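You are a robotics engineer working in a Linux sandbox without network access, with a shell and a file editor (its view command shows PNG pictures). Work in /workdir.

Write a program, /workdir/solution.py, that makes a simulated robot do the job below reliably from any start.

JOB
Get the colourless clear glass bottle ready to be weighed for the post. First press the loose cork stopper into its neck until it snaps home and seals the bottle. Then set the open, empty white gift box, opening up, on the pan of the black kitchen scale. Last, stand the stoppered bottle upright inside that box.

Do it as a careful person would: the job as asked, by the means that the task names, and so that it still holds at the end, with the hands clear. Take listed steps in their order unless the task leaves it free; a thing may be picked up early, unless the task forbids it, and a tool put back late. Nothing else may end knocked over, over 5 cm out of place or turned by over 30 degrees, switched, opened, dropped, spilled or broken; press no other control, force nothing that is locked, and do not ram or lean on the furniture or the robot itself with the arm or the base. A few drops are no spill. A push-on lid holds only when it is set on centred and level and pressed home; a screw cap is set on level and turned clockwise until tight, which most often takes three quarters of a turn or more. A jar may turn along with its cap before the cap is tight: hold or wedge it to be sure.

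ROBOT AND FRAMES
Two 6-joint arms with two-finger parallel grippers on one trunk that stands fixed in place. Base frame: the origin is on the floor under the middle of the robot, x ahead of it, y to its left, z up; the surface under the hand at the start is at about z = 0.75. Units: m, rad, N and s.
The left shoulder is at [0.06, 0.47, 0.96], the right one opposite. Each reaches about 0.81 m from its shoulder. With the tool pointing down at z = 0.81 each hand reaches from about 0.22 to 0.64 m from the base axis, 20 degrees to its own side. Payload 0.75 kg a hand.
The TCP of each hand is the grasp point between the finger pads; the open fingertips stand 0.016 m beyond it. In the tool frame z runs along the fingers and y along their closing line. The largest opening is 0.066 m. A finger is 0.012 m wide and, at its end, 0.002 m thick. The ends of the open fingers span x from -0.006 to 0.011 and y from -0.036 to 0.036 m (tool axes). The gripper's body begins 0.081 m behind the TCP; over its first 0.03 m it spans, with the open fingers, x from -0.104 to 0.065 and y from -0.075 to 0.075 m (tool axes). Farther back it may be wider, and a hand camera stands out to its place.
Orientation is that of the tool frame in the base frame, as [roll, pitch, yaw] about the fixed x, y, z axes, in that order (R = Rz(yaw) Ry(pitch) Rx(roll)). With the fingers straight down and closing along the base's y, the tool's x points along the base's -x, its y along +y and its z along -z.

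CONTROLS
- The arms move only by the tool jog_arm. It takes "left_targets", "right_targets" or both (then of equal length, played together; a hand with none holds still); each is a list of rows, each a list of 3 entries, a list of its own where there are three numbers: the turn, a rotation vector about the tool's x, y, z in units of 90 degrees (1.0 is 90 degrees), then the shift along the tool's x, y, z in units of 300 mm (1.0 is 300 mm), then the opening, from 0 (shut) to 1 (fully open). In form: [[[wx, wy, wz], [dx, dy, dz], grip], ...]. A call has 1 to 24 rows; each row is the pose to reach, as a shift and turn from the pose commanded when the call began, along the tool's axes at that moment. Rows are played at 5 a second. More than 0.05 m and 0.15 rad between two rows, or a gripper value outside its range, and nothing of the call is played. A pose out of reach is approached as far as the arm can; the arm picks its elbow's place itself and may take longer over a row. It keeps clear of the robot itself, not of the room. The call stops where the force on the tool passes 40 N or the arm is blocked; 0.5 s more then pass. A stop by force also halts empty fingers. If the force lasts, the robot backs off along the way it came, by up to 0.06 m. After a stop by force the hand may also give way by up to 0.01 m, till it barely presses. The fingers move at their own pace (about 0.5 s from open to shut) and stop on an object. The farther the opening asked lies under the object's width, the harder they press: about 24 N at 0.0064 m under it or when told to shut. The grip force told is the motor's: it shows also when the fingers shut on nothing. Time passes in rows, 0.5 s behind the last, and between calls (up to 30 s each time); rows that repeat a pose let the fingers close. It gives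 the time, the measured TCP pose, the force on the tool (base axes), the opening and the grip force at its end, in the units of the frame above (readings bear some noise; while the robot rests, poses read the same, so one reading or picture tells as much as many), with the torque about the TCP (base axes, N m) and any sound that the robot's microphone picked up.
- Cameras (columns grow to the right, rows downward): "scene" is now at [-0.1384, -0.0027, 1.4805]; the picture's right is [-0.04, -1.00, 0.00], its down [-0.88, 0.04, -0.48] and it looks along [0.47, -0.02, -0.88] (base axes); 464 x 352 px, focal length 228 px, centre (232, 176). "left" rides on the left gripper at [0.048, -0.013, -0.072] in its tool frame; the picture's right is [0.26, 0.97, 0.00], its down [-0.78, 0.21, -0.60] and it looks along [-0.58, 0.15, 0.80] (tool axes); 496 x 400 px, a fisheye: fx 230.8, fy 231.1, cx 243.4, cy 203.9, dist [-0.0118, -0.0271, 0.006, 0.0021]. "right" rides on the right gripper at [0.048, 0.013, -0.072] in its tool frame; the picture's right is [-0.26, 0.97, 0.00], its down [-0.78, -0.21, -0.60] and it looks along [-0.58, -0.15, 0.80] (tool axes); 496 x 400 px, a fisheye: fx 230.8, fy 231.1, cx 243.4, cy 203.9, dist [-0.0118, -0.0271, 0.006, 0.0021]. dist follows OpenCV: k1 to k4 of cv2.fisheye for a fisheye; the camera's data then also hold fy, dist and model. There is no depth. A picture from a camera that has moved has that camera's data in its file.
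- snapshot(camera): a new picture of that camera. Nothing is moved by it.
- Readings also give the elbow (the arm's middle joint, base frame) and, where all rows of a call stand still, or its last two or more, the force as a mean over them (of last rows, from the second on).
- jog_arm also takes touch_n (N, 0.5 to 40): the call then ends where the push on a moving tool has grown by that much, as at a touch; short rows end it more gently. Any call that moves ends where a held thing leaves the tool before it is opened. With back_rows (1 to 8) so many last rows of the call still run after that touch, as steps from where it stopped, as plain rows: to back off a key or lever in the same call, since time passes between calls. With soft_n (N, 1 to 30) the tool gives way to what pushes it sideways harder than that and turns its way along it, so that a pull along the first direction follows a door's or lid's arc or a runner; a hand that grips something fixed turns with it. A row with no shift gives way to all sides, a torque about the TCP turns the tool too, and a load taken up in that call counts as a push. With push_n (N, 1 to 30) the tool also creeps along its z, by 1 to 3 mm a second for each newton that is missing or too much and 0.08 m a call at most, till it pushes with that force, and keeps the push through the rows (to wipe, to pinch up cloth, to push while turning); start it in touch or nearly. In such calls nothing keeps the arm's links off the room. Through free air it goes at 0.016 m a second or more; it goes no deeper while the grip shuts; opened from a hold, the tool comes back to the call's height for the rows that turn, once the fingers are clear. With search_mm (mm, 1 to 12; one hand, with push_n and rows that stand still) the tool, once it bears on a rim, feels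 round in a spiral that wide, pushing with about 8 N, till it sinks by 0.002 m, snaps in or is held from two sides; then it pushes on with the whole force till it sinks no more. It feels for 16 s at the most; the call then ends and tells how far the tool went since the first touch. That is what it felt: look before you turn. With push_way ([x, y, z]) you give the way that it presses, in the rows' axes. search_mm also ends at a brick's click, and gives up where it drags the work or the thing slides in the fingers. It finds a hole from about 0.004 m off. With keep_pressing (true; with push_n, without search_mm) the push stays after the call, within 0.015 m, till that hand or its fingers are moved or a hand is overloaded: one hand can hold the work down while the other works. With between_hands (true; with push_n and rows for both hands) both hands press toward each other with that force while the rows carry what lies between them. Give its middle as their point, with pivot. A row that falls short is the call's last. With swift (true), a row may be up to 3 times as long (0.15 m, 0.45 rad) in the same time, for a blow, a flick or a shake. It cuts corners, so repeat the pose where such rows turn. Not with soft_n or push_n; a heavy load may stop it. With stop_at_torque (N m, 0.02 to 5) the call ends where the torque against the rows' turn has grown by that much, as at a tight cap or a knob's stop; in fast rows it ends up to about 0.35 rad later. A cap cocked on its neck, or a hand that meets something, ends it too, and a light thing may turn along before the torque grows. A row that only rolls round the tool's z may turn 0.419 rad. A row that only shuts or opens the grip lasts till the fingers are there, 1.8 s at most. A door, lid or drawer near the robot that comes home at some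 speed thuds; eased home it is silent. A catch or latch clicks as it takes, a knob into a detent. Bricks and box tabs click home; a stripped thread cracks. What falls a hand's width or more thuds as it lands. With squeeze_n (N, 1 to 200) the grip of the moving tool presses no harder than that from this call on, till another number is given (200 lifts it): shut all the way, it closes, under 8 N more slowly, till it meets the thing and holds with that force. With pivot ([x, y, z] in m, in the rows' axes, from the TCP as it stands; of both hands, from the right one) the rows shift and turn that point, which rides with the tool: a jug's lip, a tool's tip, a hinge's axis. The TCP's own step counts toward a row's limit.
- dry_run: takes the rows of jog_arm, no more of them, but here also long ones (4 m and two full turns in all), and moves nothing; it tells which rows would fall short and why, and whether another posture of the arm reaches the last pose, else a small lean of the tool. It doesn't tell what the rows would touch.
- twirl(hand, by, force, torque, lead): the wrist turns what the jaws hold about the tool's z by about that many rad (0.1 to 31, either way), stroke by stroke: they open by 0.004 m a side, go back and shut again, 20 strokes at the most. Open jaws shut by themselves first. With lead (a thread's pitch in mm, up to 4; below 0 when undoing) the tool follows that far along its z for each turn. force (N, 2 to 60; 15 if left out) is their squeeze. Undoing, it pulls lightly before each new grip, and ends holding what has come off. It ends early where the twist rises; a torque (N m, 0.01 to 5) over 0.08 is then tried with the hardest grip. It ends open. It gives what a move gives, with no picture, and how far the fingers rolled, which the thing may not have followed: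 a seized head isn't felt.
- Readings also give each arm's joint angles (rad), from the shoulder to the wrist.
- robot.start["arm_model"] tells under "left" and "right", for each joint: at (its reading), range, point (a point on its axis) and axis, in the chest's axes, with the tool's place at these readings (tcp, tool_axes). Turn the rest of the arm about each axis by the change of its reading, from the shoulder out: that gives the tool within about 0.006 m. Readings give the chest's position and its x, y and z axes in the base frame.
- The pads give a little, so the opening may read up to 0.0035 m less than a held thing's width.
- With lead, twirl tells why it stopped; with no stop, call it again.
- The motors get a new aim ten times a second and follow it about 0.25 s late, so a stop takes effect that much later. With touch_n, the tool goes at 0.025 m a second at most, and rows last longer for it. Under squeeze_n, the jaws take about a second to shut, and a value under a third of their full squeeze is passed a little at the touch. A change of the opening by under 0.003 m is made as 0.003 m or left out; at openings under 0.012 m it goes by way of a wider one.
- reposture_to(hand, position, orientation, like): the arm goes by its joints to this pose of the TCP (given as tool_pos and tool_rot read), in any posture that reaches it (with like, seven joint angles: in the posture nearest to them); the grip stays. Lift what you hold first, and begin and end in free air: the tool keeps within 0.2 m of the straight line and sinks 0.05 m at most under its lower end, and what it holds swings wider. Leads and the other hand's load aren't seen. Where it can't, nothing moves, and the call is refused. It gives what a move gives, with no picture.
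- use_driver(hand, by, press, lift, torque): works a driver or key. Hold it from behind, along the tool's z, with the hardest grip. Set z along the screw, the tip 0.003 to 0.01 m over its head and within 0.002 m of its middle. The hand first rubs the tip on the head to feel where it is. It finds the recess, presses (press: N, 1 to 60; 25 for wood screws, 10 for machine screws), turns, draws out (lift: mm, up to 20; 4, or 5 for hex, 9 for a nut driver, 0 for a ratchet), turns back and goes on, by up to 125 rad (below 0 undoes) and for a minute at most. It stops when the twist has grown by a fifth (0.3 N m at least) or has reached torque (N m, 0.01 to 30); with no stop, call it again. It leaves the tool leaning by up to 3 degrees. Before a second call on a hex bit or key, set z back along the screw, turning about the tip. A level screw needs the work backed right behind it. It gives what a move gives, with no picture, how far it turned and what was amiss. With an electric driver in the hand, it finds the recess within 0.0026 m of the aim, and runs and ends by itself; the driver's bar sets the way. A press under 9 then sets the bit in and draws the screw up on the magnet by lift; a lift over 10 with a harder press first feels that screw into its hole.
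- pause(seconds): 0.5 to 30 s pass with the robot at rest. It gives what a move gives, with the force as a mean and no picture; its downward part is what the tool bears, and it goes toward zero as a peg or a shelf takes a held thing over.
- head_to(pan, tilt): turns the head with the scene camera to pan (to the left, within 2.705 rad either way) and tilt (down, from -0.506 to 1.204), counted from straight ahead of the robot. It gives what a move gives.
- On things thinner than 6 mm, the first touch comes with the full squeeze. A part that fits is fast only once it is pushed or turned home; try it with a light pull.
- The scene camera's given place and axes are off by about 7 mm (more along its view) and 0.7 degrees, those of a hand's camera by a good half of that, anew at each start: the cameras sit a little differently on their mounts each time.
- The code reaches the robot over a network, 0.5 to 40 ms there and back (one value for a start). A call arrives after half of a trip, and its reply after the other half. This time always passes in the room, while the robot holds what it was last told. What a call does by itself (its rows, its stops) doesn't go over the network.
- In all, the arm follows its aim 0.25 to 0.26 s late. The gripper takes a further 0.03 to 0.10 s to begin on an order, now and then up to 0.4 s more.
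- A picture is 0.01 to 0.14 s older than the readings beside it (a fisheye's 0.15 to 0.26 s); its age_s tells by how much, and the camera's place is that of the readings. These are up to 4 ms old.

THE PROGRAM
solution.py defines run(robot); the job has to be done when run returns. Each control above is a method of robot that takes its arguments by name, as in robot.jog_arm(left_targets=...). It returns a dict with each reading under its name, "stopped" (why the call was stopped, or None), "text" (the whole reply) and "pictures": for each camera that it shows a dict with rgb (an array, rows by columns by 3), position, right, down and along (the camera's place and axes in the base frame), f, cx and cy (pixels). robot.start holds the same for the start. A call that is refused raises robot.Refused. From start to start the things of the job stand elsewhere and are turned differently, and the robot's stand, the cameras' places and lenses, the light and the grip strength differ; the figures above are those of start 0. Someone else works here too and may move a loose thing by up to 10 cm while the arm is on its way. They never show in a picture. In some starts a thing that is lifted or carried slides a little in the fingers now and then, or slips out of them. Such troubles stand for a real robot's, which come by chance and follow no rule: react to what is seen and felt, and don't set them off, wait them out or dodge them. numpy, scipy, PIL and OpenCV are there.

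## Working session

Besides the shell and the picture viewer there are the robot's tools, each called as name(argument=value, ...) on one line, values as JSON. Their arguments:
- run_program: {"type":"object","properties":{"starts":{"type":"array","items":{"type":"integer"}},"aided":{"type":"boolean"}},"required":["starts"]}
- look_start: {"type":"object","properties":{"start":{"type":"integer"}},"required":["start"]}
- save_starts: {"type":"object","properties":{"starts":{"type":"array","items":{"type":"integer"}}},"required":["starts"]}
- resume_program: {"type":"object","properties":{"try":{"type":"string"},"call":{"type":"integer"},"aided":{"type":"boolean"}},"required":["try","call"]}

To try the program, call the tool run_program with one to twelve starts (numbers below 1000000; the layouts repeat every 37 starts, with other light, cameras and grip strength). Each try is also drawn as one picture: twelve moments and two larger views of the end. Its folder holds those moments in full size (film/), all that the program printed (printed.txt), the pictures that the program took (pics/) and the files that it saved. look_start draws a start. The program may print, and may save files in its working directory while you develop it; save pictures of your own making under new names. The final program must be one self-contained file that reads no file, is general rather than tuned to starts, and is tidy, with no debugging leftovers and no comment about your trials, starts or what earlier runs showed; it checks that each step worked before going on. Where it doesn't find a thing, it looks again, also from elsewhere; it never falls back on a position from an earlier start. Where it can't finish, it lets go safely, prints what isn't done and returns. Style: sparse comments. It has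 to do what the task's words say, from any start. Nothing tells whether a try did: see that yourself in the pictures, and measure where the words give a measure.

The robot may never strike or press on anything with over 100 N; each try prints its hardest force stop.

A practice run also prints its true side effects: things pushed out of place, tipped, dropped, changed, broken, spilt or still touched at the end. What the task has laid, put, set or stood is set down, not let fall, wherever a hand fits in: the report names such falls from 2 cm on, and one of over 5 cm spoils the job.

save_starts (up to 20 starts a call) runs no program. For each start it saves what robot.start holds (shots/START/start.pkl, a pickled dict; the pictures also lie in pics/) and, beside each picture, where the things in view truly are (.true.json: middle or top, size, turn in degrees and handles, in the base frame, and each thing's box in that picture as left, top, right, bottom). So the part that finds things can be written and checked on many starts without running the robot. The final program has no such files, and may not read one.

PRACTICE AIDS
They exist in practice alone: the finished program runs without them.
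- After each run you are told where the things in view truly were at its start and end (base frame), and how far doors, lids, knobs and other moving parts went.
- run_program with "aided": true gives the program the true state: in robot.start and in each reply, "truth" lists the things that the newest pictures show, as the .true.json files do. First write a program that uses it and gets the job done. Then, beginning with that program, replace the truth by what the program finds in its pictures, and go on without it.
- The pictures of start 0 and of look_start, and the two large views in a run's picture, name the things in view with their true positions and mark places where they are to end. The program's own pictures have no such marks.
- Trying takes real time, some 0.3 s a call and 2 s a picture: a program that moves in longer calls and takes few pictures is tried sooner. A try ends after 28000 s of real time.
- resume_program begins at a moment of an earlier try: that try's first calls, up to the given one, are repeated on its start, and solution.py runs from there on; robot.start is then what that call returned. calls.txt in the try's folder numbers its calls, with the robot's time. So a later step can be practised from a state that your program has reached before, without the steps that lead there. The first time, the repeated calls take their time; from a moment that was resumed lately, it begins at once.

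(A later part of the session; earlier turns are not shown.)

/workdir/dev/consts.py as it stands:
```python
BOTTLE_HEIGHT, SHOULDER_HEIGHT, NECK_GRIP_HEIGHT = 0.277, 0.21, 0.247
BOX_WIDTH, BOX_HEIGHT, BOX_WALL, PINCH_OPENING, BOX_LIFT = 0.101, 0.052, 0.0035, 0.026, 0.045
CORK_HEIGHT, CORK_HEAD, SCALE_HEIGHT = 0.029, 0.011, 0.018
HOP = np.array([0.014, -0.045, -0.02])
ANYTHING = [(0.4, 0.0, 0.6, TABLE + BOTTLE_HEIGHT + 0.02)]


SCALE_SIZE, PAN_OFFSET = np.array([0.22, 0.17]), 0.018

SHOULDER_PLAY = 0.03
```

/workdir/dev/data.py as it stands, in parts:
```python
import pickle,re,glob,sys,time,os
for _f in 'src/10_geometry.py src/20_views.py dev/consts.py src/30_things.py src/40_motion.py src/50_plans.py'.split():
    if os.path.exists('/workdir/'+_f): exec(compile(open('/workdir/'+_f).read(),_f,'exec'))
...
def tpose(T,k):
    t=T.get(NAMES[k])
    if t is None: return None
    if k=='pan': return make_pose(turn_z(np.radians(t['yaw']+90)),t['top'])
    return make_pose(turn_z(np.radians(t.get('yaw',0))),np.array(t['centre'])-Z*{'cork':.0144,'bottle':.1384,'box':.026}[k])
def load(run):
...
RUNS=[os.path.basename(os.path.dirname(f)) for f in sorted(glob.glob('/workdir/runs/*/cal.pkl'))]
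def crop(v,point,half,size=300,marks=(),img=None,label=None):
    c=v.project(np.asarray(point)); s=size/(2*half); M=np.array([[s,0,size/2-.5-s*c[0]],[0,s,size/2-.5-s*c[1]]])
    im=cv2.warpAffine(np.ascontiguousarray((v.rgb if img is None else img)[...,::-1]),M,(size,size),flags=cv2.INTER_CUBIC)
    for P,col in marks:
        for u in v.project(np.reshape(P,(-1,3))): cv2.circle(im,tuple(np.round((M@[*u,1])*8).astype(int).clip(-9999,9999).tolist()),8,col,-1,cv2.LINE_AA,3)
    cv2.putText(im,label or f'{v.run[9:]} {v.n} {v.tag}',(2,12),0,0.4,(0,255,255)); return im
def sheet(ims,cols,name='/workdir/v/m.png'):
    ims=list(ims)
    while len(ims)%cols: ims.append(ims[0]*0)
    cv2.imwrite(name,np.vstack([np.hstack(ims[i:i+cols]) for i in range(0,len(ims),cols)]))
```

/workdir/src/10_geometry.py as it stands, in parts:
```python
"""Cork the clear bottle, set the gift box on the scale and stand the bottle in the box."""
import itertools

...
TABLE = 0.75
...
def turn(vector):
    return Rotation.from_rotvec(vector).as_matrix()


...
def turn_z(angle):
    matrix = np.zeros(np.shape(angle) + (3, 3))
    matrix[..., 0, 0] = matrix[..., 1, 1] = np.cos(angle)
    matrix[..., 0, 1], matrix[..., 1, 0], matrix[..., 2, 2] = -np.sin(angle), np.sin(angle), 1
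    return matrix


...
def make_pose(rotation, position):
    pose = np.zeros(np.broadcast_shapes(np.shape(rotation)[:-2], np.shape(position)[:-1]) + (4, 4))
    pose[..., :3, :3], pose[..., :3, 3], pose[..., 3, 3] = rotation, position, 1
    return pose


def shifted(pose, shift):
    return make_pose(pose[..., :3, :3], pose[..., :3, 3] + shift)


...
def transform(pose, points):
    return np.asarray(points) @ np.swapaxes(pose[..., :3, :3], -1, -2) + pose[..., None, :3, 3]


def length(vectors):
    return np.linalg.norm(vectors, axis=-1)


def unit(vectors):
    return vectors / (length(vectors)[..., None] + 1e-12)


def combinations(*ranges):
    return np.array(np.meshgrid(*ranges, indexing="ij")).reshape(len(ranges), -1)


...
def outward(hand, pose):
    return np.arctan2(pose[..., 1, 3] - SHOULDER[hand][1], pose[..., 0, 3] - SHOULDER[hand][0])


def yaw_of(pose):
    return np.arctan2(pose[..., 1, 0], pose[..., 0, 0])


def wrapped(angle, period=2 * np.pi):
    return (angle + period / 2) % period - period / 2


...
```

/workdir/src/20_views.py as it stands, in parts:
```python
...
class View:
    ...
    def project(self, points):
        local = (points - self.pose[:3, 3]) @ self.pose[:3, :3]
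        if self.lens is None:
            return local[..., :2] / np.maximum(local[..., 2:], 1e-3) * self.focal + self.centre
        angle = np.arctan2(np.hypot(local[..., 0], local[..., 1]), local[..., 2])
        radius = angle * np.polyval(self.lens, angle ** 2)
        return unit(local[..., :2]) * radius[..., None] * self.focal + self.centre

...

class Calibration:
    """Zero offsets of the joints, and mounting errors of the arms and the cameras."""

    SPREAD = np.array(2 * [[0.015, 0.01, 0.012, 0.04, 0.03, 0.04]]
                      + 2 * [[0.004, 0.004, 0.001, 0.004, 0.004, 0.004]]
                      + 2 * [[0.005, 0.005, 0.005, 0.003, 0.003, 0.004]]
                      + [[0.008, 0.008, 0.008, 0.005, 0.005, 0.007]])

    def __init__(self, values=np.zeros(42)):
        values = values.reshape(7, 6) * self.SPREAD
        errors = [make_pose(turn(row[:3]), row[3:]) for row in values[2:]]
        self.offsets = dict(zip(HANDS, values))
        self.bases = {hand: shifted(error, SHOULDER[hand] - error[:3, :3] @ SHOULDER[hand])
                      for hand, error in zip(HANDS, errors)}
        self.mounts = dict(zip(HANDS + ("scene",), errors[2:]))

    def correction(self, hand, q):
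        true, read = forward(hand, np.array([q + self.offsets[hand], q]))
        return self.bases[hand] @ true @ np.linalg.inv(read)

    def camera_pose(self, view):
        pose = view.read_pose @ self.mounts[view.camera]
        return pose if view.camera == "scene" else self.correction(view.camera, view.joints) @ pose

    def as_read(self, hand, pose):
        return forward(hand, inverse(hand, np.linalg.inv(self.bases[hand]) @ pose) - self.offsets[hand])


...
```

View /workdir/v/m.png

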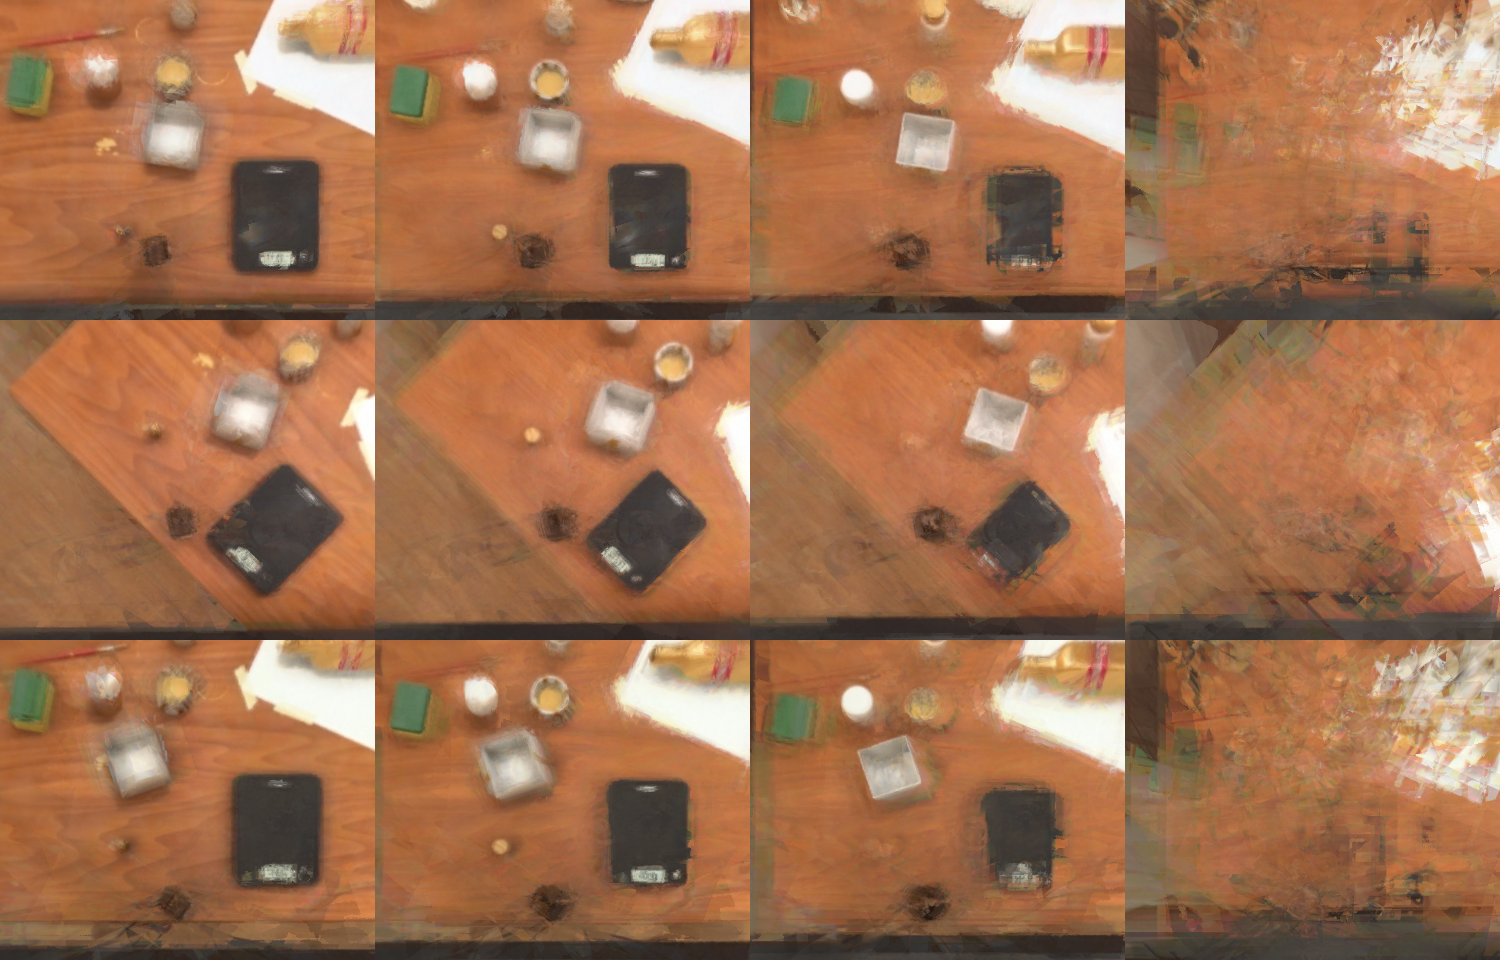

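```bash
cd /workdir
python3 - <<'E'
s=open('src/20_views.py').read()
s=s.replace('''

class Calibration:''','''
    def sees(self, points):
        return sample(cv2.erode(self.free, np.ones((5, 5), np.uint8)), self.project(points)) > 0

    @functools.cached_property
    def gradients(self):
        """Colour gradients, scaled by the contrast round about."""
        colour = cv2.GaussianBlur(cv2.cvtColor(self.rgb.astype(np.float32) / 255, cv2.COLOR_RGB2Lab), None, 0.7)
        down, right = np.gradient(colour * np.float32([1, 1.6, 1.2]), axis=(0, 1))
        contrast = np.sqrt(cv2.GaussianBlur((down ** 2 + right ** 2).sum(2), None, 3) + 6)[..., None]
        return right / contrast, down / contrast

    def edges(self, pixels, normals):
        """How clearly the picture has an edge with these normals at these pixels."""
        right, down = (sample(gradient, pixels, cv2.INTER_CUBIC) for gradient in self.gradients)
        x, y = normals[..., :1], normals[..., 1:]
        return length(right * x + down * y) - length(right * y - down * x)


def sample(image, pixels, method=cv2.INTER_LINEAR):
    values = cv2.remap(image, np.float32(pixels).reshape(len(pixels), -1, 2), None, method)
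    return values.reshape(pixels.shape[:-1] + image.shape[2:])


class Calibration:''')
open('src/20_views.py','w').write(s)
s=open('src/10_geometry.py').read()
s=s.replace('import itertools','import functools\nimport itertools')
open('src/10_geometry.py','w').write(s)
E
cat > src/30_things.py <<'E'
# Outlines. Each gives, for an eye in the thing's frame, points on the edges that it sees and their directions.

def line(a, b, count):
    return np.stack([np.linspace(a, b, 2 * count + 1)[1::2], np.tile(unit(np.subtract(b, a)), (count, 1))])


def arc(eye, radius, height, side, count, span=1.5, rounding=0.0):
    """The near (1) or far (-1) side of a level circle; rounded, it bulges up (above 0) or down (below 0)."""
    radial = turn_z(np.arctan2(eye[1], eye[0]) + np.linspace(-span, span, count))[:, :, 0] * side
    points, along = (radius - abs(rounding)) * radial + (height - rounding) * Z, np.cross(Z, radial)
    out = unit(np.cross(along, points - eye))
    out *= np.sign((out * (radial + np.sign(rounding) * Z)).sum(1))[:, None]
    return np.stack([points + abs(rounding) * out, along])


def flanks(eye, radius, low, high, count):
    spread = np.arccos(min(1.0, radius / length(eye[:2])))
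    ends = radius * turn_z(np.arctan2(eye[1], eye[0]) + np.array([-spread, spread]))[:, :, 0]
    return np.hstack([line(end + low * Z, end + high * Z, count) for end in ends])


def fit(outline, pose, views, spread, masked=True):
    """Move an outline onto the pictures' edges. The spread tells how far each turn and shift may be off."""
    def moved(amounts):
        return pose @ make_pose(turn((amounts * spread)[..., :3]), (amounts * spread)[..., 3:])

    rng, offsets, gone = np.random.default_rng(0), np.arange(-120, 121) / 4, np.zeros(6)
    for reach, blur in ((1.0, 1.5), (0.4, 0.6), (0.15, 0.1)):
        tables, levers = [], []
        for view in views:
            points, along = outline((np.linalg.inv(pose) @ view.pose)[:3, 3])
            pixels = view.project(transform(moved(1e-3 * np.eye(7, 6, -1)), points))
            normals = unit(view.project(transform(pose, points + 1e-4 * along)) - pixels[0])[:, ::-1] * [1, -1]
            seen = view.sees(transform(pose, points)) | (not masked)
            tables.append(view.edges(pixels[0][:, None] + offsets[:, None] * normals[:, None], normals[:, None])[seen])
            levers.append((4e3 * (pixels[1:] - pixels[0]) * normals).sum(2).T[seen])
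        tables, levers = np.concatenate(tables), np.concatenate(levers)
        if len(tables) < 15:
            return pose, 0.0
        tables = cv2.GaussianBlur(tables, (41, 1), 4 * blur)
        mean, covariance = np.zeros(6), np.eye(6) * reach ** 2
        for count in (2000, 600, 400, 400, 400):
            trials = rng.multivariate_normal(mean, covariance, count)
            columns = np.clip(trials @ levers.T + 120.5, 0, 240).astype(int)
            scores = tables[np.arange(len(tables)), columns].mean(1) - 0.005 * ((gone + trials) ** 2).sum(1)
            best = trials[np.argsort(-scores)[:24]]
            mean, covariance = best[:8].mean(0), 1.5 * np.cov(best.T)
        pose, gone = moved(mean), gone + mean
    return pose, scores.max()


E
cat > /tmp/t.py <<'E'
exec(open('dev/data.py').read())
def neck(eye): return np.hstack([arc(eye,.015,0,-1,24),arc(eye,.016,-.018,1,16),flanks(eye,.0152,-.012,0,4)])
ims=[];maps=[]
for r in RUNS:
    V=load(r); W=[v for v in V if v.tag in('neck','hover22') and v.camera=='left']; P0=shifted(tpose(W[0].T,'bottle'),.277*Z)
    t=time.time(); P,s=fit(neck,P0,W,np.array([0,0,0,.003,.003,.002])); e=(np.linalg.inv(P)@W[0].pose)[:3,3]; el=np.degrees(np.arctan2(length(e[:2]),e[2]))
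    print(r,len(W),(P-P0)[:3,3]*1e3,round(s,2),round(el),round(time.time()-t,2))
    v=W[-1]; ims.append((el,crop(v,P[:3,3]-.005*Z,48,marks=[(transform(P,neck((np.linalg.inv(P)@v.pose)[:3,3])[0]),(0,255,0))])))
    # billboard average
    acc=[]
    for v in W:
        d=unit(v.pose[:3,3]-P[:3,3]); a=unit(np.cross(Z,d)); b=np.cross(d,a); u,w=np.meshgrid(np.arange(-150,150)/6e3,np.arange(120,-180,-1)/6e3)
        im=sample(v.rgb,v.project(P[:3,3]+u[...,None]*a+w[...,None]*b),cv2.INTER_CUBIC); acc+=[im,im[:,::-1]]
    im=np.mean(acc,0).astype(np.uint8)[...,::-1].copy(); im[::30,::30]=(0,255,0); im[119:122,149:152]=(0,0,255); cv2.putText(im,f'{el:.0f}',(2,12),0,.4,(0,255,255)); maps.append((el,im))
k=np.argsort([e for e,_ in ims])[[0,2,4,6,8]]
sheet([ims[i][1] for i in k]+[maps[i][1] for i in k],5)
E
python3 /tmp/t.py
```

```text
005_start12 3 [-2.7  1.7 -0.5] 0.66 34 0.2
005_start2 3 [-1.7  0.6 -1.7] 0.76 41 0.08
005_start21 3 [ 4.9  0.2 -1.3] 0.84 40 0.08
006_start12 4 [-2.4  1.3 -1.2] 0.72 44 0.09
006_start2 4 [-2.2  0.1 -2.1] 0.63 28 0.09
008_start1 4 [ 5.6 -1.6 -2.2] 0.87 41 0.09
008_start33 4 [-3.9  0.5 -4.9] 0.94 31 0.09
008_start35 4 [-0.9  2.4  0.1] 0.68 30 0.09
008_start8 4 [ 1.3  2.3 -1. ] 0.96 44 0.09
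```

View /workdir/v/m.png

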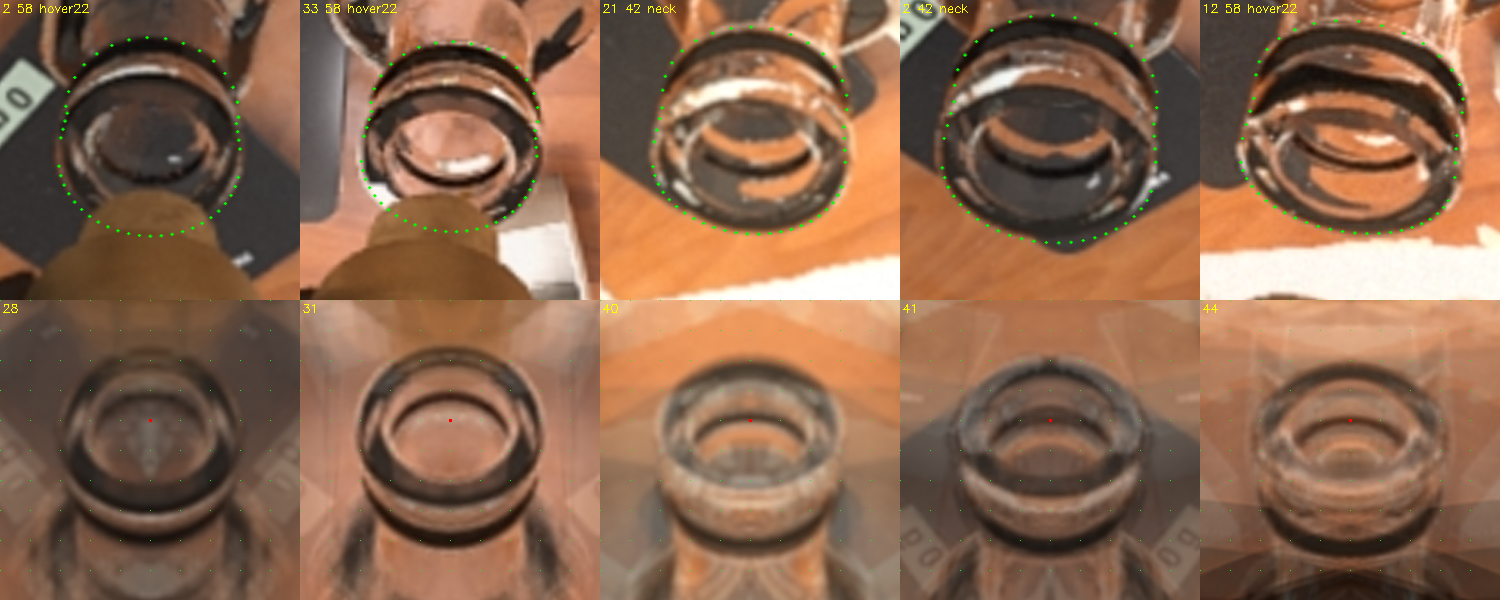

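```bash
cd /workdir; cat > dev/shape_neck.py <<'E'
exec(open('dev/data.py').read())
from scipy.ndimage import maximum_filter
ARCS=[(15.4,-.5,-1),(16,-18,1)]
def neck(eye): return np.hstack([arc(eye,r/1e3,z/1e3,s,20) for r,z,s in ARCS]+[flanks(eye,.0155,-.008,0,3)])
D=[]
for r in RUNS:
    V=load(r); W=[v for v in V if v.tag in('neck','hover22') and v.camera=='left']; D.append([W,shifted(tpose(W[0].T,'bottle'),.277*Z)])
rs,zs=np.arange(8,18.1,.2),np.arange(3,-24,-.25)
for it in range(3):
    M={1:[],-1:[]}; sc=[]
    for d in D:
        d[1],s=fit(neck,d[1],d[0],np.array([0,0,0,.003,.003,.002])); sc.append(s); P=d[1]
        for v in d[0]:
            eye=(np.linalg.inv(P)@v.pose)[:3,3]
            for side in M:
                rad,al=arc(eye,1.0,0,side,24); pts=(rs[None,:,None,None]*rad+zs[:,None,None,None]*Z)/1e3
                px=v.project(transform(P,pts)); n=unit(v.project(transform(P,pts+1e-4*al))-px)[...,::-1]*[1,-1]
                M[side].append(v.edges(px,n).mean(-1))
    ARCS=[]
    for side in M:
        m=M[side]=np.mean(M[side],0); pk=np.argwhere((m==maximum_filter(m,9))&(m>.35))
        print(side,[(round(float(rs[j]),1),float(zs[i]),round(float(m[i,j]),2)) for i,j in pk]); ARCS+=[(rs[j],zs[i],side) for i,j in pk if m[i,j]>.45]
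    print(np.round(sc,2).tolist())
sheet([cv2.resize(cv2.applyColorMap((M[s].clip(0,1)*255).astype(np.uint8),cv2.COLORMAP_JET),None,fx=4,fy=4) for s in M],2)
E
python3 dev/shape_neck.py
```

```text
1 [(11.4, -0.25, 0.59), (15.8, -0.75, 0.69), (10.6, -6.0, 0.5), (10.6, -11.25, 0.43), (15.4, -12.0, 0.75), (16.0, -17.0, 0.86)]
-1 [(10.4, -0.25, 0.73), (15.4, -1.0, 0.92), (8.0, -7.25, 0.63), (11.4, -10.0, 0.59), (10.2, -11.5, 0.62)]
[0.7, 0.77, 0.87, 0.76, 0.73, 0.88, 0.92, 0.68, 0.94]
1 [(11.4, 0.0, 0.67), (15.6, -1.25, 0.74), (10.4, -11.25, 0.43), (15.0, -12.5, 0.8), (16.0, -16.5, 0.91)]
-1 [(10.4, -0.25, 0.76), (15.2, -1.0, 0.91), (13.6, -5.5, 0.6), (8.2, -7.5, 0.64), (11.0, -9.5, 0.68), (10.0, -11.25, 0.67)]
[0.81, 0.63, 0.63, 0.68, 0.71, 0.74, 0.89, 0.7, 0.73]
1 [(11.2, -0.5, 0.69), (15.6, -1.25, 0.76), (10.4, -11.5, 0.43), (14.8, -12.5, 0.82), (16.0, -16.25, 0.93)]
-1 [(14.6, -0.25, 0.91), (10.6, -0.5, 0.76), (13.6, -5.5, 0.61), (8.2, -7.5, 0.65), (11.0, -9.5, 0.67), (10.0, -11.25, 0.67)]
[0.87, 0.65, 0.63, 0.71, 0.72, 0.78, 0.89, 0.73, 0.73]
```

View /workdir/v/m.png

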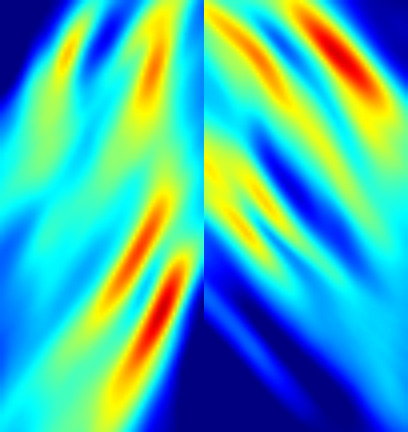

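```bash
cd /workdir; python3 - <<'E'
s=open('src/30_things.py').read()
s=s.replace('''def fit(''','''def neck_outline(eye):
    rings = [(0.0112, 0.0003, 1), (0.0156, 0.0012, 1), (0.015, 0.0125, 1), (0.016, 0.0164, 1), (0.0105, 0.0004, -1),
             (0.0151, 0.0009, -1), (0.011, 0.0095, -1)]
    return np.hstack([arc(eye, radius, -below, side, 16) for radius, below, side in rings])


def cork_outline(eye):
    under = CORK_HEIGHT - CORK_HEAD
    head = [arc(eye, HEAD_RADIUS, CORK_HEIGHT, -np.sign(eye[2] - CORK_HEIGHT), 24, rounding=R1),
            arc(eye, HEAD_RADIUS, under, np.sign(eye[2] - under), 24, rounding=-R2),
            flanks(eye, HEAD_RADIUS, under + R2, CORK_HEIGHT - R1, 4)]
    shank = np.hstack([arc(eye, SHANK_RADIUS, 0, np.sign(eye[2]), 20, rounding=-R3),
                       flanks(eye, SHANK_RADIUS, R3, under, 10)])
    rays = eye - shank[0]
    at_head = shank[0] + rays * np.maximum((under - shank[0, :, 2:]) / rays[:, 2:], 0)
    return np.hstack(head + [shank[:, (length(at_head[:, :2]) > HEAD_RADIUS) | (eye[2] < under)]])


def fit(''')
open('src/30_things.py','w').write(s)
E
cat > dev/shape_cork.py <<'E'
exec(open('dev/data.py').read())
HEAD_RADIUS,SHANK_RADIUS,R1,R2,R3=.015,.0095,.002,.001,.001
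D=[]
for r in RUNS[3:]:
    V=load(r); W=[v for v in V if v.tag in('cork8','cork4','cork0')]; D.append([W,tpose(W[0].T,'cork'),np.array([0,0,0,.003,.003,.002])])
    for v in [v for v in V if v.tag in('neck','hover22')][::3]: D.append([[v],tpose(v.T,'cork'),np.array([.01,.01,0,.003,.003,.003])])
def score():
    o=[]
    for W,P,_ in D:
        for v in W:
            pts,al=cork_outline((np.linalg.inv(P)@v.pose)[:3,3]); px=v.project(transform(P,pts)); n=unit(v.project(transform(P,pts+1e-4*al))-px)[...,::-1]*[1,-1]; o.append(v.edges(px,n).mean())
    return np.mean(o)
for it in range(7):
    sc=[]
    for d in D: d[1],s=fit(cork_outline,d[1],d[0],d[2],masked=False); sc.append(round(float(s),2))
    for k in 'HEAD_RADIUS SHANK_RADIUS R1 R2 R3 CORK_HEAD CORK_HEIGHT'.split():
        x=globals()[k]; res=[]
        for dx in np.arange(-8,9)*1e-4:
            globals()[k]=max(x+dx,1e-4); res.append((score(),globals()[k]))
        globals()[k]=max(res)[1]
    print([round(globals()[k]*1e3,1).item() if hasattr(globals()[k],'item') else .1 for k in 'HEAD_RADIUS SHANK_RADIUS R1 R2 R3 CORK_HEAD CORK_HEIGHT'.split()],round(score(),3))
print(sc)
for W,P,_ in D[::3]: print((P-tpose(W[0].T,'cork'))[:3,3]*1e3,end=' ')
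sheet([crop(W[-1],P[:3,3]+.018*Z,62,250,marks=[(transform(P,cork_outline((np.linalg.inv(P)@W[-1].pose)[:3,3])[0]),(0,255,0))]) for W,P,_ in D[::3]+D[2::3]],6)
E
python3 dev/shape_cork.py
```

```text
[15.1, 9.3, 2.2, 0.8, 1.5, 11.1, 29.0] 0.865
[15.1, 9.4, 2.2, 0.9, 1.8, 11.1, 29.0] 0.878
[15.1, 9.4, 2.2, 1.0, 1.8, 11.1, 29.0] 0.879
[15.1, 9.4, 2.2, 1.1, 1.8, 11.2, 29.0] 0.881
[15.1, 9.4, 2.2, 1.2, 2.0, 11.2, 29.0] 0.883
[15.1, 9.4, 2.2, 1.3, 2.0, 11.2, 29.0] 0.884
[15.1, 9.4, 2.1, 1.4, 2.0, 11.2, 29.0] 0.884
[0.81, 0.9, 1.03, 0.9, 1.02, 0.95, 0.81, 0.87, 1.03, 0.99, 1.11, 0.99, 0.85, 0.85, 0.97, 0.69, 0.93, 0.95]
[-4.6  2.4 -0.6] [-2.   1.2 -3.1] [ 4.6 -1.3 -1.3] [-6.   1.5 -3.5] [-2.   1.2 -2.3] [-1.1  3.1 -0.3] 
```

View /workdir/v/m.png

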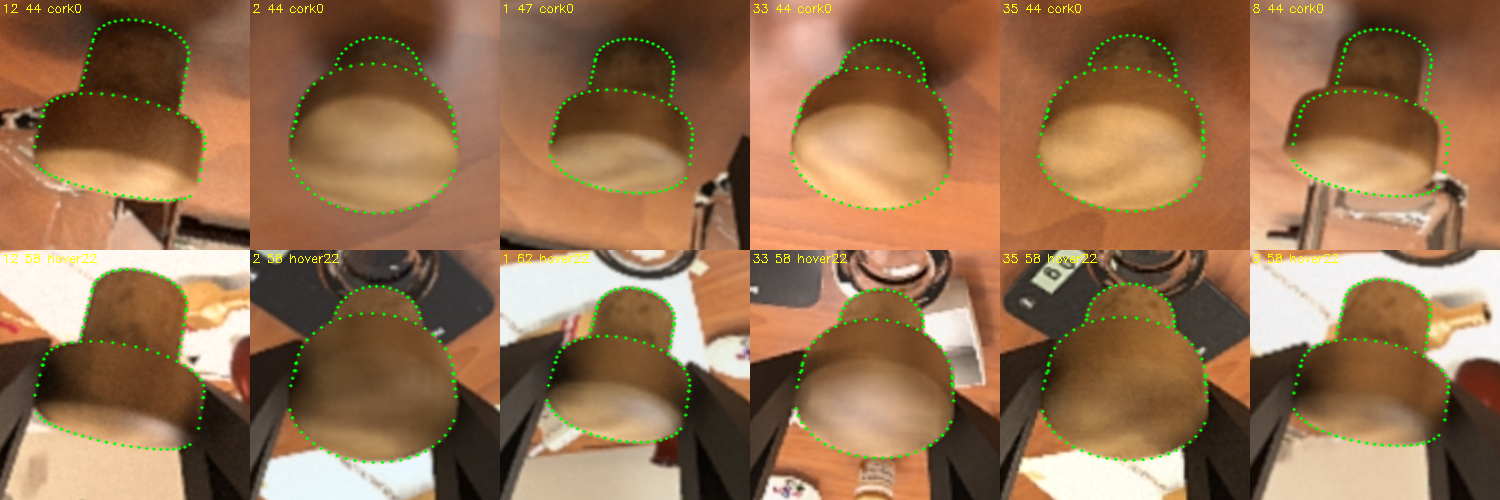

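```bash
cd /workdir; python3 - <<'E'
s=open('src/30_things.py').read()
s=s.replace('rounding=R1','rounding=0.002').replace('rounding=-R2','rounding=-0.0014').replace('under + R2, CORK_HEIGHT - R1','under + 0.002, CORK_HEIGHT - 0.002').replace('rounding=-R3','rounding=-0.002').replace('R3, under','0.002, under')
open('src/30_things.py','w').write(s)
s=open('dev/consts.py').read()
s=s.replace('CORK_HEIGHT, CORK_HEAD, SCALE_HEIGHT = 0.029, 0.011, 0.018','CORK_HEIGHT, CORK_HEAD, HEAD_RADIUS, SHANK_RADIUS = 0.029, 0.0112, 0.0151, 0.0094\nSCALE_HEIGHT = 0.018')
open('dev/consts.py','w').write(s)
E
cat > /tmp/t.py <<'E'
exec(open('dev/data.py').read())
for r in ['005_start12']+RUNS[3:]:
    V=load(r); W=[v for v in V if v.tag in('neck','hover22','hover5','hover25') and v.camera=='left'][-4:]; N0=shifted(tpose(W[-1].T,'bottle'),.277*Z)
    if r=='005_start12': W=W[-2:]
    N,s=fit(neck_outline,N0,W,np.array([0,0,0,.003,.003,.003])); Rz=turn_z(outward('left',N)); print(r,'multi',round(s,2))
    o='  neck single-multi:'
    for v in W: P,s=fit(neck_outline,N,[v],np.array([0,0,0,.002,.002,.002])); o+=f' {(P-N)[:3,3]@Rz*1e3}{s:.2f}'
    print(o); o='  (cork-neck) err:'; E=[];E2=[]
    for v in [v for v in V if v.tag in('neck','hover22','hover','hover25','hover9') and v.camera=='left' and v.reading['left_gripper_width']<.04][:7]:
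        C0=tpose(v.T,'cork'); C1=shifted(C0,(N-N0)[:3,3]); C,s=fit(cork_outline,C1,[v],np.array([0,0,0,.002,.002,.002]),False); E.append((C-C1)[:3,3]@Rz*1e3)
        C2,s=fit(cork_outline,C1,[v],np.array([.05,.05,0,.002,.002,.002]),False); E2.append(np.r_[(C2-C)[:3,3]@Rz*1e3,np.degrees(C2[:3,2]@Rz)[:2]])
    print(o,np.mean(E,0),np.std(E,0),'last',E[-1],'tilt free',np.mean(E2,0),np.std(E2,0))
E
python3 /tmp/t.py | sed 's/  */ /g'
```

```text
005_start12 multi 1.03
 neck single-multi: [-0.4 -0.1 1.2]1.11 [-0.3 -0.1 0.4]0.98
 (cork-neck) err: [ 0.6 0.2 -1.1] [0.3 0.3 0.1] last [ 1.1 0.6 -1.2] tilt free [ 0.3 0.2 0.1 -1.2 -0.8] [0.1 0. 0.1 0.2 0.3]
006_start12 multi 0.73
 neck single-multi: [-0.1 0.3 0.4]0.70 [ 0.2 0.9 -1.9]0.86 [ 0.8 0.4 -1.1]0.85 [-0.2 -0. 0.4]0.88
 (cork-neck) err: [ 0.3 0. -0.3] [0.3 0.3 0.2] last [ 0.2 0.2 -0.5] tilt free [ 0.6 0.2 -0.1 -1.3 -0.4] [0.3 0.2 0.1 0.4 0.6]
006_start2 multi 0.77
 neck single-multi: [-0.2 0.2 0.4]0.83 [ 0.8 0.6 -1.4]1.00 [-0.5 -0.2 1.5]0.77 [-0.5 -0.2 0.5]0.67
 (cork-neck) err: [ 1.1 0.1 -2.1] [0.3 0.2 0.3] last [ 1.3 -0.1 -2.6] tilt free [ 0.2 0.2 -0. -0.6 -0.5] [0.2 0.1 0. 0.7 0.2]
008_start1 multi 0.8
 neck single-multi: [ 1.1 -0.2 -0.5]0.70 [ 0.4 0.4 -1.3]0.89 [ 0.5 0.1 -0.8]0.94 [ 0. 0. -0.]0.97
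 (cork-neck) err: [ 0.8 0.3 -1. ] [0.5 0.4 0.6] last [ 1.4 0.4 -1.7] tilt free [ 0.8 0.5 -0.2 -1.6 -1.7] [0.4 0.3 0.2 0.8 0.6]
008_start33 multi 0.94
 neck single-multi: [0.1 0.1 0.8]0.84 [-0.4 -0.7 0.2]1.17 [-0.2 0.1 0. ]1.22 [-0.4 0.2 0.6]0.98
 (cork-neck) err: [0.1 0.5 0.1] [0.5 0.3 0.4] last [-0.1 0.4 -0.1] tilt free [-0.1 -0.3 0.1 0.1 0.8] [0.4 0.1 0.2 0.9 0.3]
008_start35 multi 0.77
 neck single-multi: [ 1.2 -0.7 -0.1]0.99 [-0.2 0.4 -1.4]1.24 [ 0.3 -0.1 -0.1]0.91 [ 1.1 0.5 -1.9]0.79
 (cork-neck) err: [ 0.9 0.7 -1.6] [0.4 0.4 0.2] last [ 1.2 0.4 -1.5] tilt free [ 0.3 -0.2 0.1 -1.1 0.8] [0.3 0.1 0.1 0.8 0.5]
008_start8 multi 0.78
 neck single-multi: [-1.5 0.3 1.1]0.56 [ 0.8 0.9 -0.8]0.93 [-0.2 -0. 0.1]0.87 [-0.1 -0.2 0.2]0.96
 (cork-neck) err: [-0.1 0.1 0.1] [0.4 0.4 0.4] last [-0.4 -0.2 0.6] tilt free [ 0.8 0.1 -0.1 -1.6 -0.2] [0.3 0.3 0.1 0.5 0.6]
```

```bash
cd /workdir
sed -i 's/= 0.029, 0.0112, 0.0151, 0.0094/= 0.0288, 0.0111, 0.015, 0.0093/' dev/consts.py; echo 'BOTTLE_WIDTH, CELL = 0.058, 0.002
GRID = np.stack(np.meshgrid(np.arange(0.14, 0.76, CELL), np.arange(-0.42, 0.48, CELL), indexing="ij"), -1)

' >> dev/consts.py
python3 - <<'E'
s=open('src/30_things.py').read()
s=s.replace('''def neck_outline(''','''def block_outline(eye, size, low, high):
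    parts = []
    for axis, side in itertools.product((0, 1), (-1, 1)):
        middle, half = side * np.eye(3)[axis] * size[axis] / 2, np.eye(3)[1 - axis] * size[1 - axis] * 0.42
        for height in (low, high) if side * eye[axis] > size[axis] / 2 else (high,):
            parts.append(line(middle - half + height * Z, middle + half + height * Z, 10))
    return np.hstack(parts)


def upright_edges(eye, width, rounding, low, high, count):
    corners = (width / 2 - rounding) * combinations((-1, 1), (-1, 1), (0,)).T
    across = unit(np.cross(Z, corners - eye))
    order = np.argsort(across @ eye)
    ends = [corners[i] + side * rounding * across[i] for i, side in ((order[0], -1), (order[-1], 1))]
    return np.hstack([line(end + low * Z, end + high * Z, count) for end in ends])


def scale_outline(eye):
    return block_outline(eye, SCALE_SIZE, 0.002, SCALE_HEIGHT)


def box_outline(eye):
    return np.hstack([block_outline(eye, [BOX_WIDTH] * 2, 0, BOX_HEIGHT), upright_edges(eye, BOX_WIDTH, 0, 0, BOX_HEIGHT, 5)])


def bottle_outline(eye):
    return np.hstack([upright_edges(eye, BOTTLE_WIDTH, 0.005, 0.005, 0.18, 24), flanks(eye, 0.0135, 0.225, 0.257, 6),
                      arc(eye, 0.0151, BOTTLE_HEIGHT - 0.001, -1, 8), arc(eye, 0.016, BOTTLE_HEIGHT - 0.0164, 1, 6)])


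def neck_outline(''')
s=s.replace("arc(eye, radius, -below, side, 16)","arc(eye, radius, BOTTLE_HEIGHT - below, side, 16)")
s+='''# Finding things: likely places in a plan view that all pictures vote on, each tried with the thing's outline.

def plan_view(views, height):
    """The median of all pictures on a level plane: brightness, and green and blue over red, against the table's."""
    points = np.dstack([GRID, np.full(GRID.shape[:2], height)])
    seen = np.array([view.sees(points) for view in views])
    layers = np.sort(np.where(seen[..., None], [sample(view.rgb, view.project(points)) for view in views], 255), axis=0)
    count = seen.sum(0)
    colour = np.take_along_axis(layers, np.array([(count - 1) // 2, count // 2])[..., None], 0).mean(0) + 1
    tones = np.dstack([colour[..., 0], colour[..., 1:] / colour[..., :1]])
    table = np.median(tones[count > 0], axis=0)
    tones[count == 0] = table
    return tones[..., 0] / table[0], tones[..., 1] - table[1], tones[..., 2] - table[2]


def patches(mask, size, height, yaws, count=3):
    """Poses of the rectangles (or, with one yaw, discs) that the mask fills best without running over."""
    reach = int(length(size) / 2 / CELL) + 10
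    cells = np.moveaxis(np.mgrid[-reach:reach + 1, -reach:reach + 1], 0, -1) * CELL
    scores = []
    for yaw in yaws:
        beyond = (np.abs(cells @ turn_z(yaw)[:2, :2]) - np.divide(size, 2)).max(2)
        if len(yaws) == 1:
            beyond = length(cells) - size[0] / 2
        inside, around = beyond < -0.002, (beyond > 0.004) & (beyond < 0.014)
        scores.append(cv2.filter2D(np.float32(mask), -1, inside / inside.sum() - around / around.sum()))
    best, found = np.max(scores, axis=0), []
    for _ in range(count):
        i, j = np.unravel_index(best.argmax(), best.shape)
        found.append((make_pose(turn_z(yaws[np.argmax([score[i, j] for score in scores])]), [*GRID[i, j], height]), best[i, j]))
        best[length(GRID - GRID[i, j]) < size[1] * 0.7] = -1
    return found


def ramp(values, low, high):
    return np.clip((values - low) / (high - low), 0, 1)


'''
open('src/30_things.py','w').write(s)
E
cat > /tmp/t.py <<'E'
exec(open('dev/data.py').read())
ims=[]
for r in RUNS[2:]:
    V=load(r)[:15]; T=V[-1].T; print(r); t=time.time()
    def rep(k,out,c,sp):
        P0=tpose(T,k); o=' '+k
        if k=='pan': P0=shifted(P0,-.018*P0[:3,0]-.018*Z)
        for P,a in c:
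            P,s=fit(out,P,V,np.array(sp)); e=(P-P0)[:3,3]*1e3
            o+=f' | {a:.2f} {s:.2f}'+(f' {e} {np.degrees(wrapped(yaw_of(P)-yaw_of(P0),np.pi/2)):.0f}' if length(e)<20 else '')
            if k=='bottle' and length(e)<20 and len(ims)<5 : v=V[[1,8,14,0,8][len(ims)]]; ims.append(crop(v,P[:3,3]+.17*Z,75,marks=[(transform(P,out((np.linalg.inv(P)@v.pose)[:3,3])[0]),(0,255,0))]))
        print(o)
    l,g,b=plan_view(V,.768); rep('pan',scale_outline,patches(ramp(l,.8,.5)*ramp(b,.15,.3),SCALE_SIZE,TABLE,np.radians(range(0,180,6))),[0,0,.04,.004,.004,.001])
    l,g,b=plan_view(V,.802); rep('box',box_outline,patches(ramp(l,.45,.7)*ramp(b,.15,.35),[BOX_WIDTH]*2,TABLE,np.radians(range(0,90,6))),[0,0,.06,.004,.004,.001])
    l,g,b=plan_view(V,.758); rep('bottle',bottle_outline,patches(ramp(l,.9,.55)*ramp(b,.5,.3),[BOTTLE_WIDTH]*2,TABLE,np.radians(range(0,90,10))),[0,0,.3,.005,.005,.001])
    l,g,b=plan_view(V,.778); rep('cork',cork_outline,patches(ramp(g,.02,.1)*ramp(b-g,.08,.0),[.03]*2,TABLE,[0]),[0,0,0,.003,.003,.001])
print(time.time()-t); sheet(ims,5)
E
python3 /tmp/t.py | sed 's/  */ /g'
```

```text
005_start21
 pan | 0.82 1.06 [ 4.3 -0.4 -0.9] 0 | 0.32 0.02 | 0.30 0.04
 box | 0.96 1.06 [4.5 0.2 0.2] 1 | 0.66 0.03 | 0.62 0.05
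 bottle | 0.81 0.64 [3.8 0.1 0.2] 3 | 0.62 0.17 | 0.55 0.02
 cork | 0.84 0.77 [4.4 0.7 0.9] 0 | 0.56 0.26 | 0.54 0.03
006_start12
 pan | 0.89 1.21 [-2.1 1.2 -1.9] 0 | 0.29 -0.02 | 0.28 -0.05
 box | 0.98 1.13 [-2.4 1.7 0.1] -0 | 0.66 0.02 | 0.55 0.05
 bottle | 0.68 0.66 [-2.8 2. 0.1] 0 | 0.56 0.15 | 0.55 0.05
 cork | 0.90 0.64 [-2.2 1.8 0.4] 0 | 0.61 0.05 | 0.58 0.10
006_start2
 pan | 0.85 1.08 [ 0.1 2.7 -1.1] 0 | 0.30 0.02 | 0.27 0.04
 box | 0.97 1.14 [-1.6 3. 0.4] -0 | 0.72 0.01 | 0.52 0.01
 bottle | 0.79 0.73 [-0.8 2.1 0.3] 0 | 0.62 0.08 | 0.57 0.01
 cork | 0.95 0.68 [-1.3 1.4 0.3] 0 | 0.61 0.05 | 0.59 -0.03
008_start1
 pan | 0.89 1.02 [ 2.2 -1.3 -1.1] -0 | 0.36 -0.03 | 0.34 -0.04
 box | 0.96 1.02 [ 3.9 -2. 0. ] -0 | 0.70 0.02 | 0.54 0.19
 bottle | 0.81 0.75 [ 4.4 -1.9 0.5] 1 | 0.38 0.07 | 0.37 0.11
 cork | 0.63 0.03 | 0.62 0.68 [ 4.5 -0.8 0.8] 0 | 0.58 0.29
008_start33
 pan | 0.83 1.03 [-6. 1.4 -1.6] 1 | 0.28 0.01 | 0.22 0.05
 box | 0.95 1.02 [-5.9 1.7 -0.3] 1 | 0.69 0.22 | 0.64 -0.01
 bottle | 0.84 0.72 [-4.3 0.3 -0.3] -2 | 0.58 0.06 | 0.54 0.11
 cork | 0.58 0.68 [-5.2 0.5 0.8] -45 | 0.57 0.05 | 0.52 0.10
008_start35
 pan | 0.89 1.15 [-1.7 0.6 -1.6] 0 | 0.27 0.04 | 0.27 -0.06
 box | 0.95 1.16 [-2.5 0.9 -0.4] 0 | 0.64 0.02 | 0.47 0.03
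 bottle | 0.56 0.58 [-1.8 -0.5 0.4] 19 | 0.52 0.10 | 0.47 0.08
 cork | 0.92 0.74 [-2.1 1.6 -0.1] 0 | 0.57 0.06 | 0.57 0.02
008_start8
 pan | 0.88 1.14 [ 0.7 1.1 -0.5] 0 | 0.31 0.02 | 0.29 -0.03
 box | 0.93 1.05 [-0. 2.4 0.3] -0 | 0.73 0.04 | 0.50 0.04
 bottle | 0.74 0.68 [0.5 2.1 0.5] 1 | 0.64 0.14 | 0.58 0.20
 cork | 0.81 0.60 [0.1 2. 0.8] 0 | 0.61 0.08 | 0.59 0.04
3.730379819869995
```

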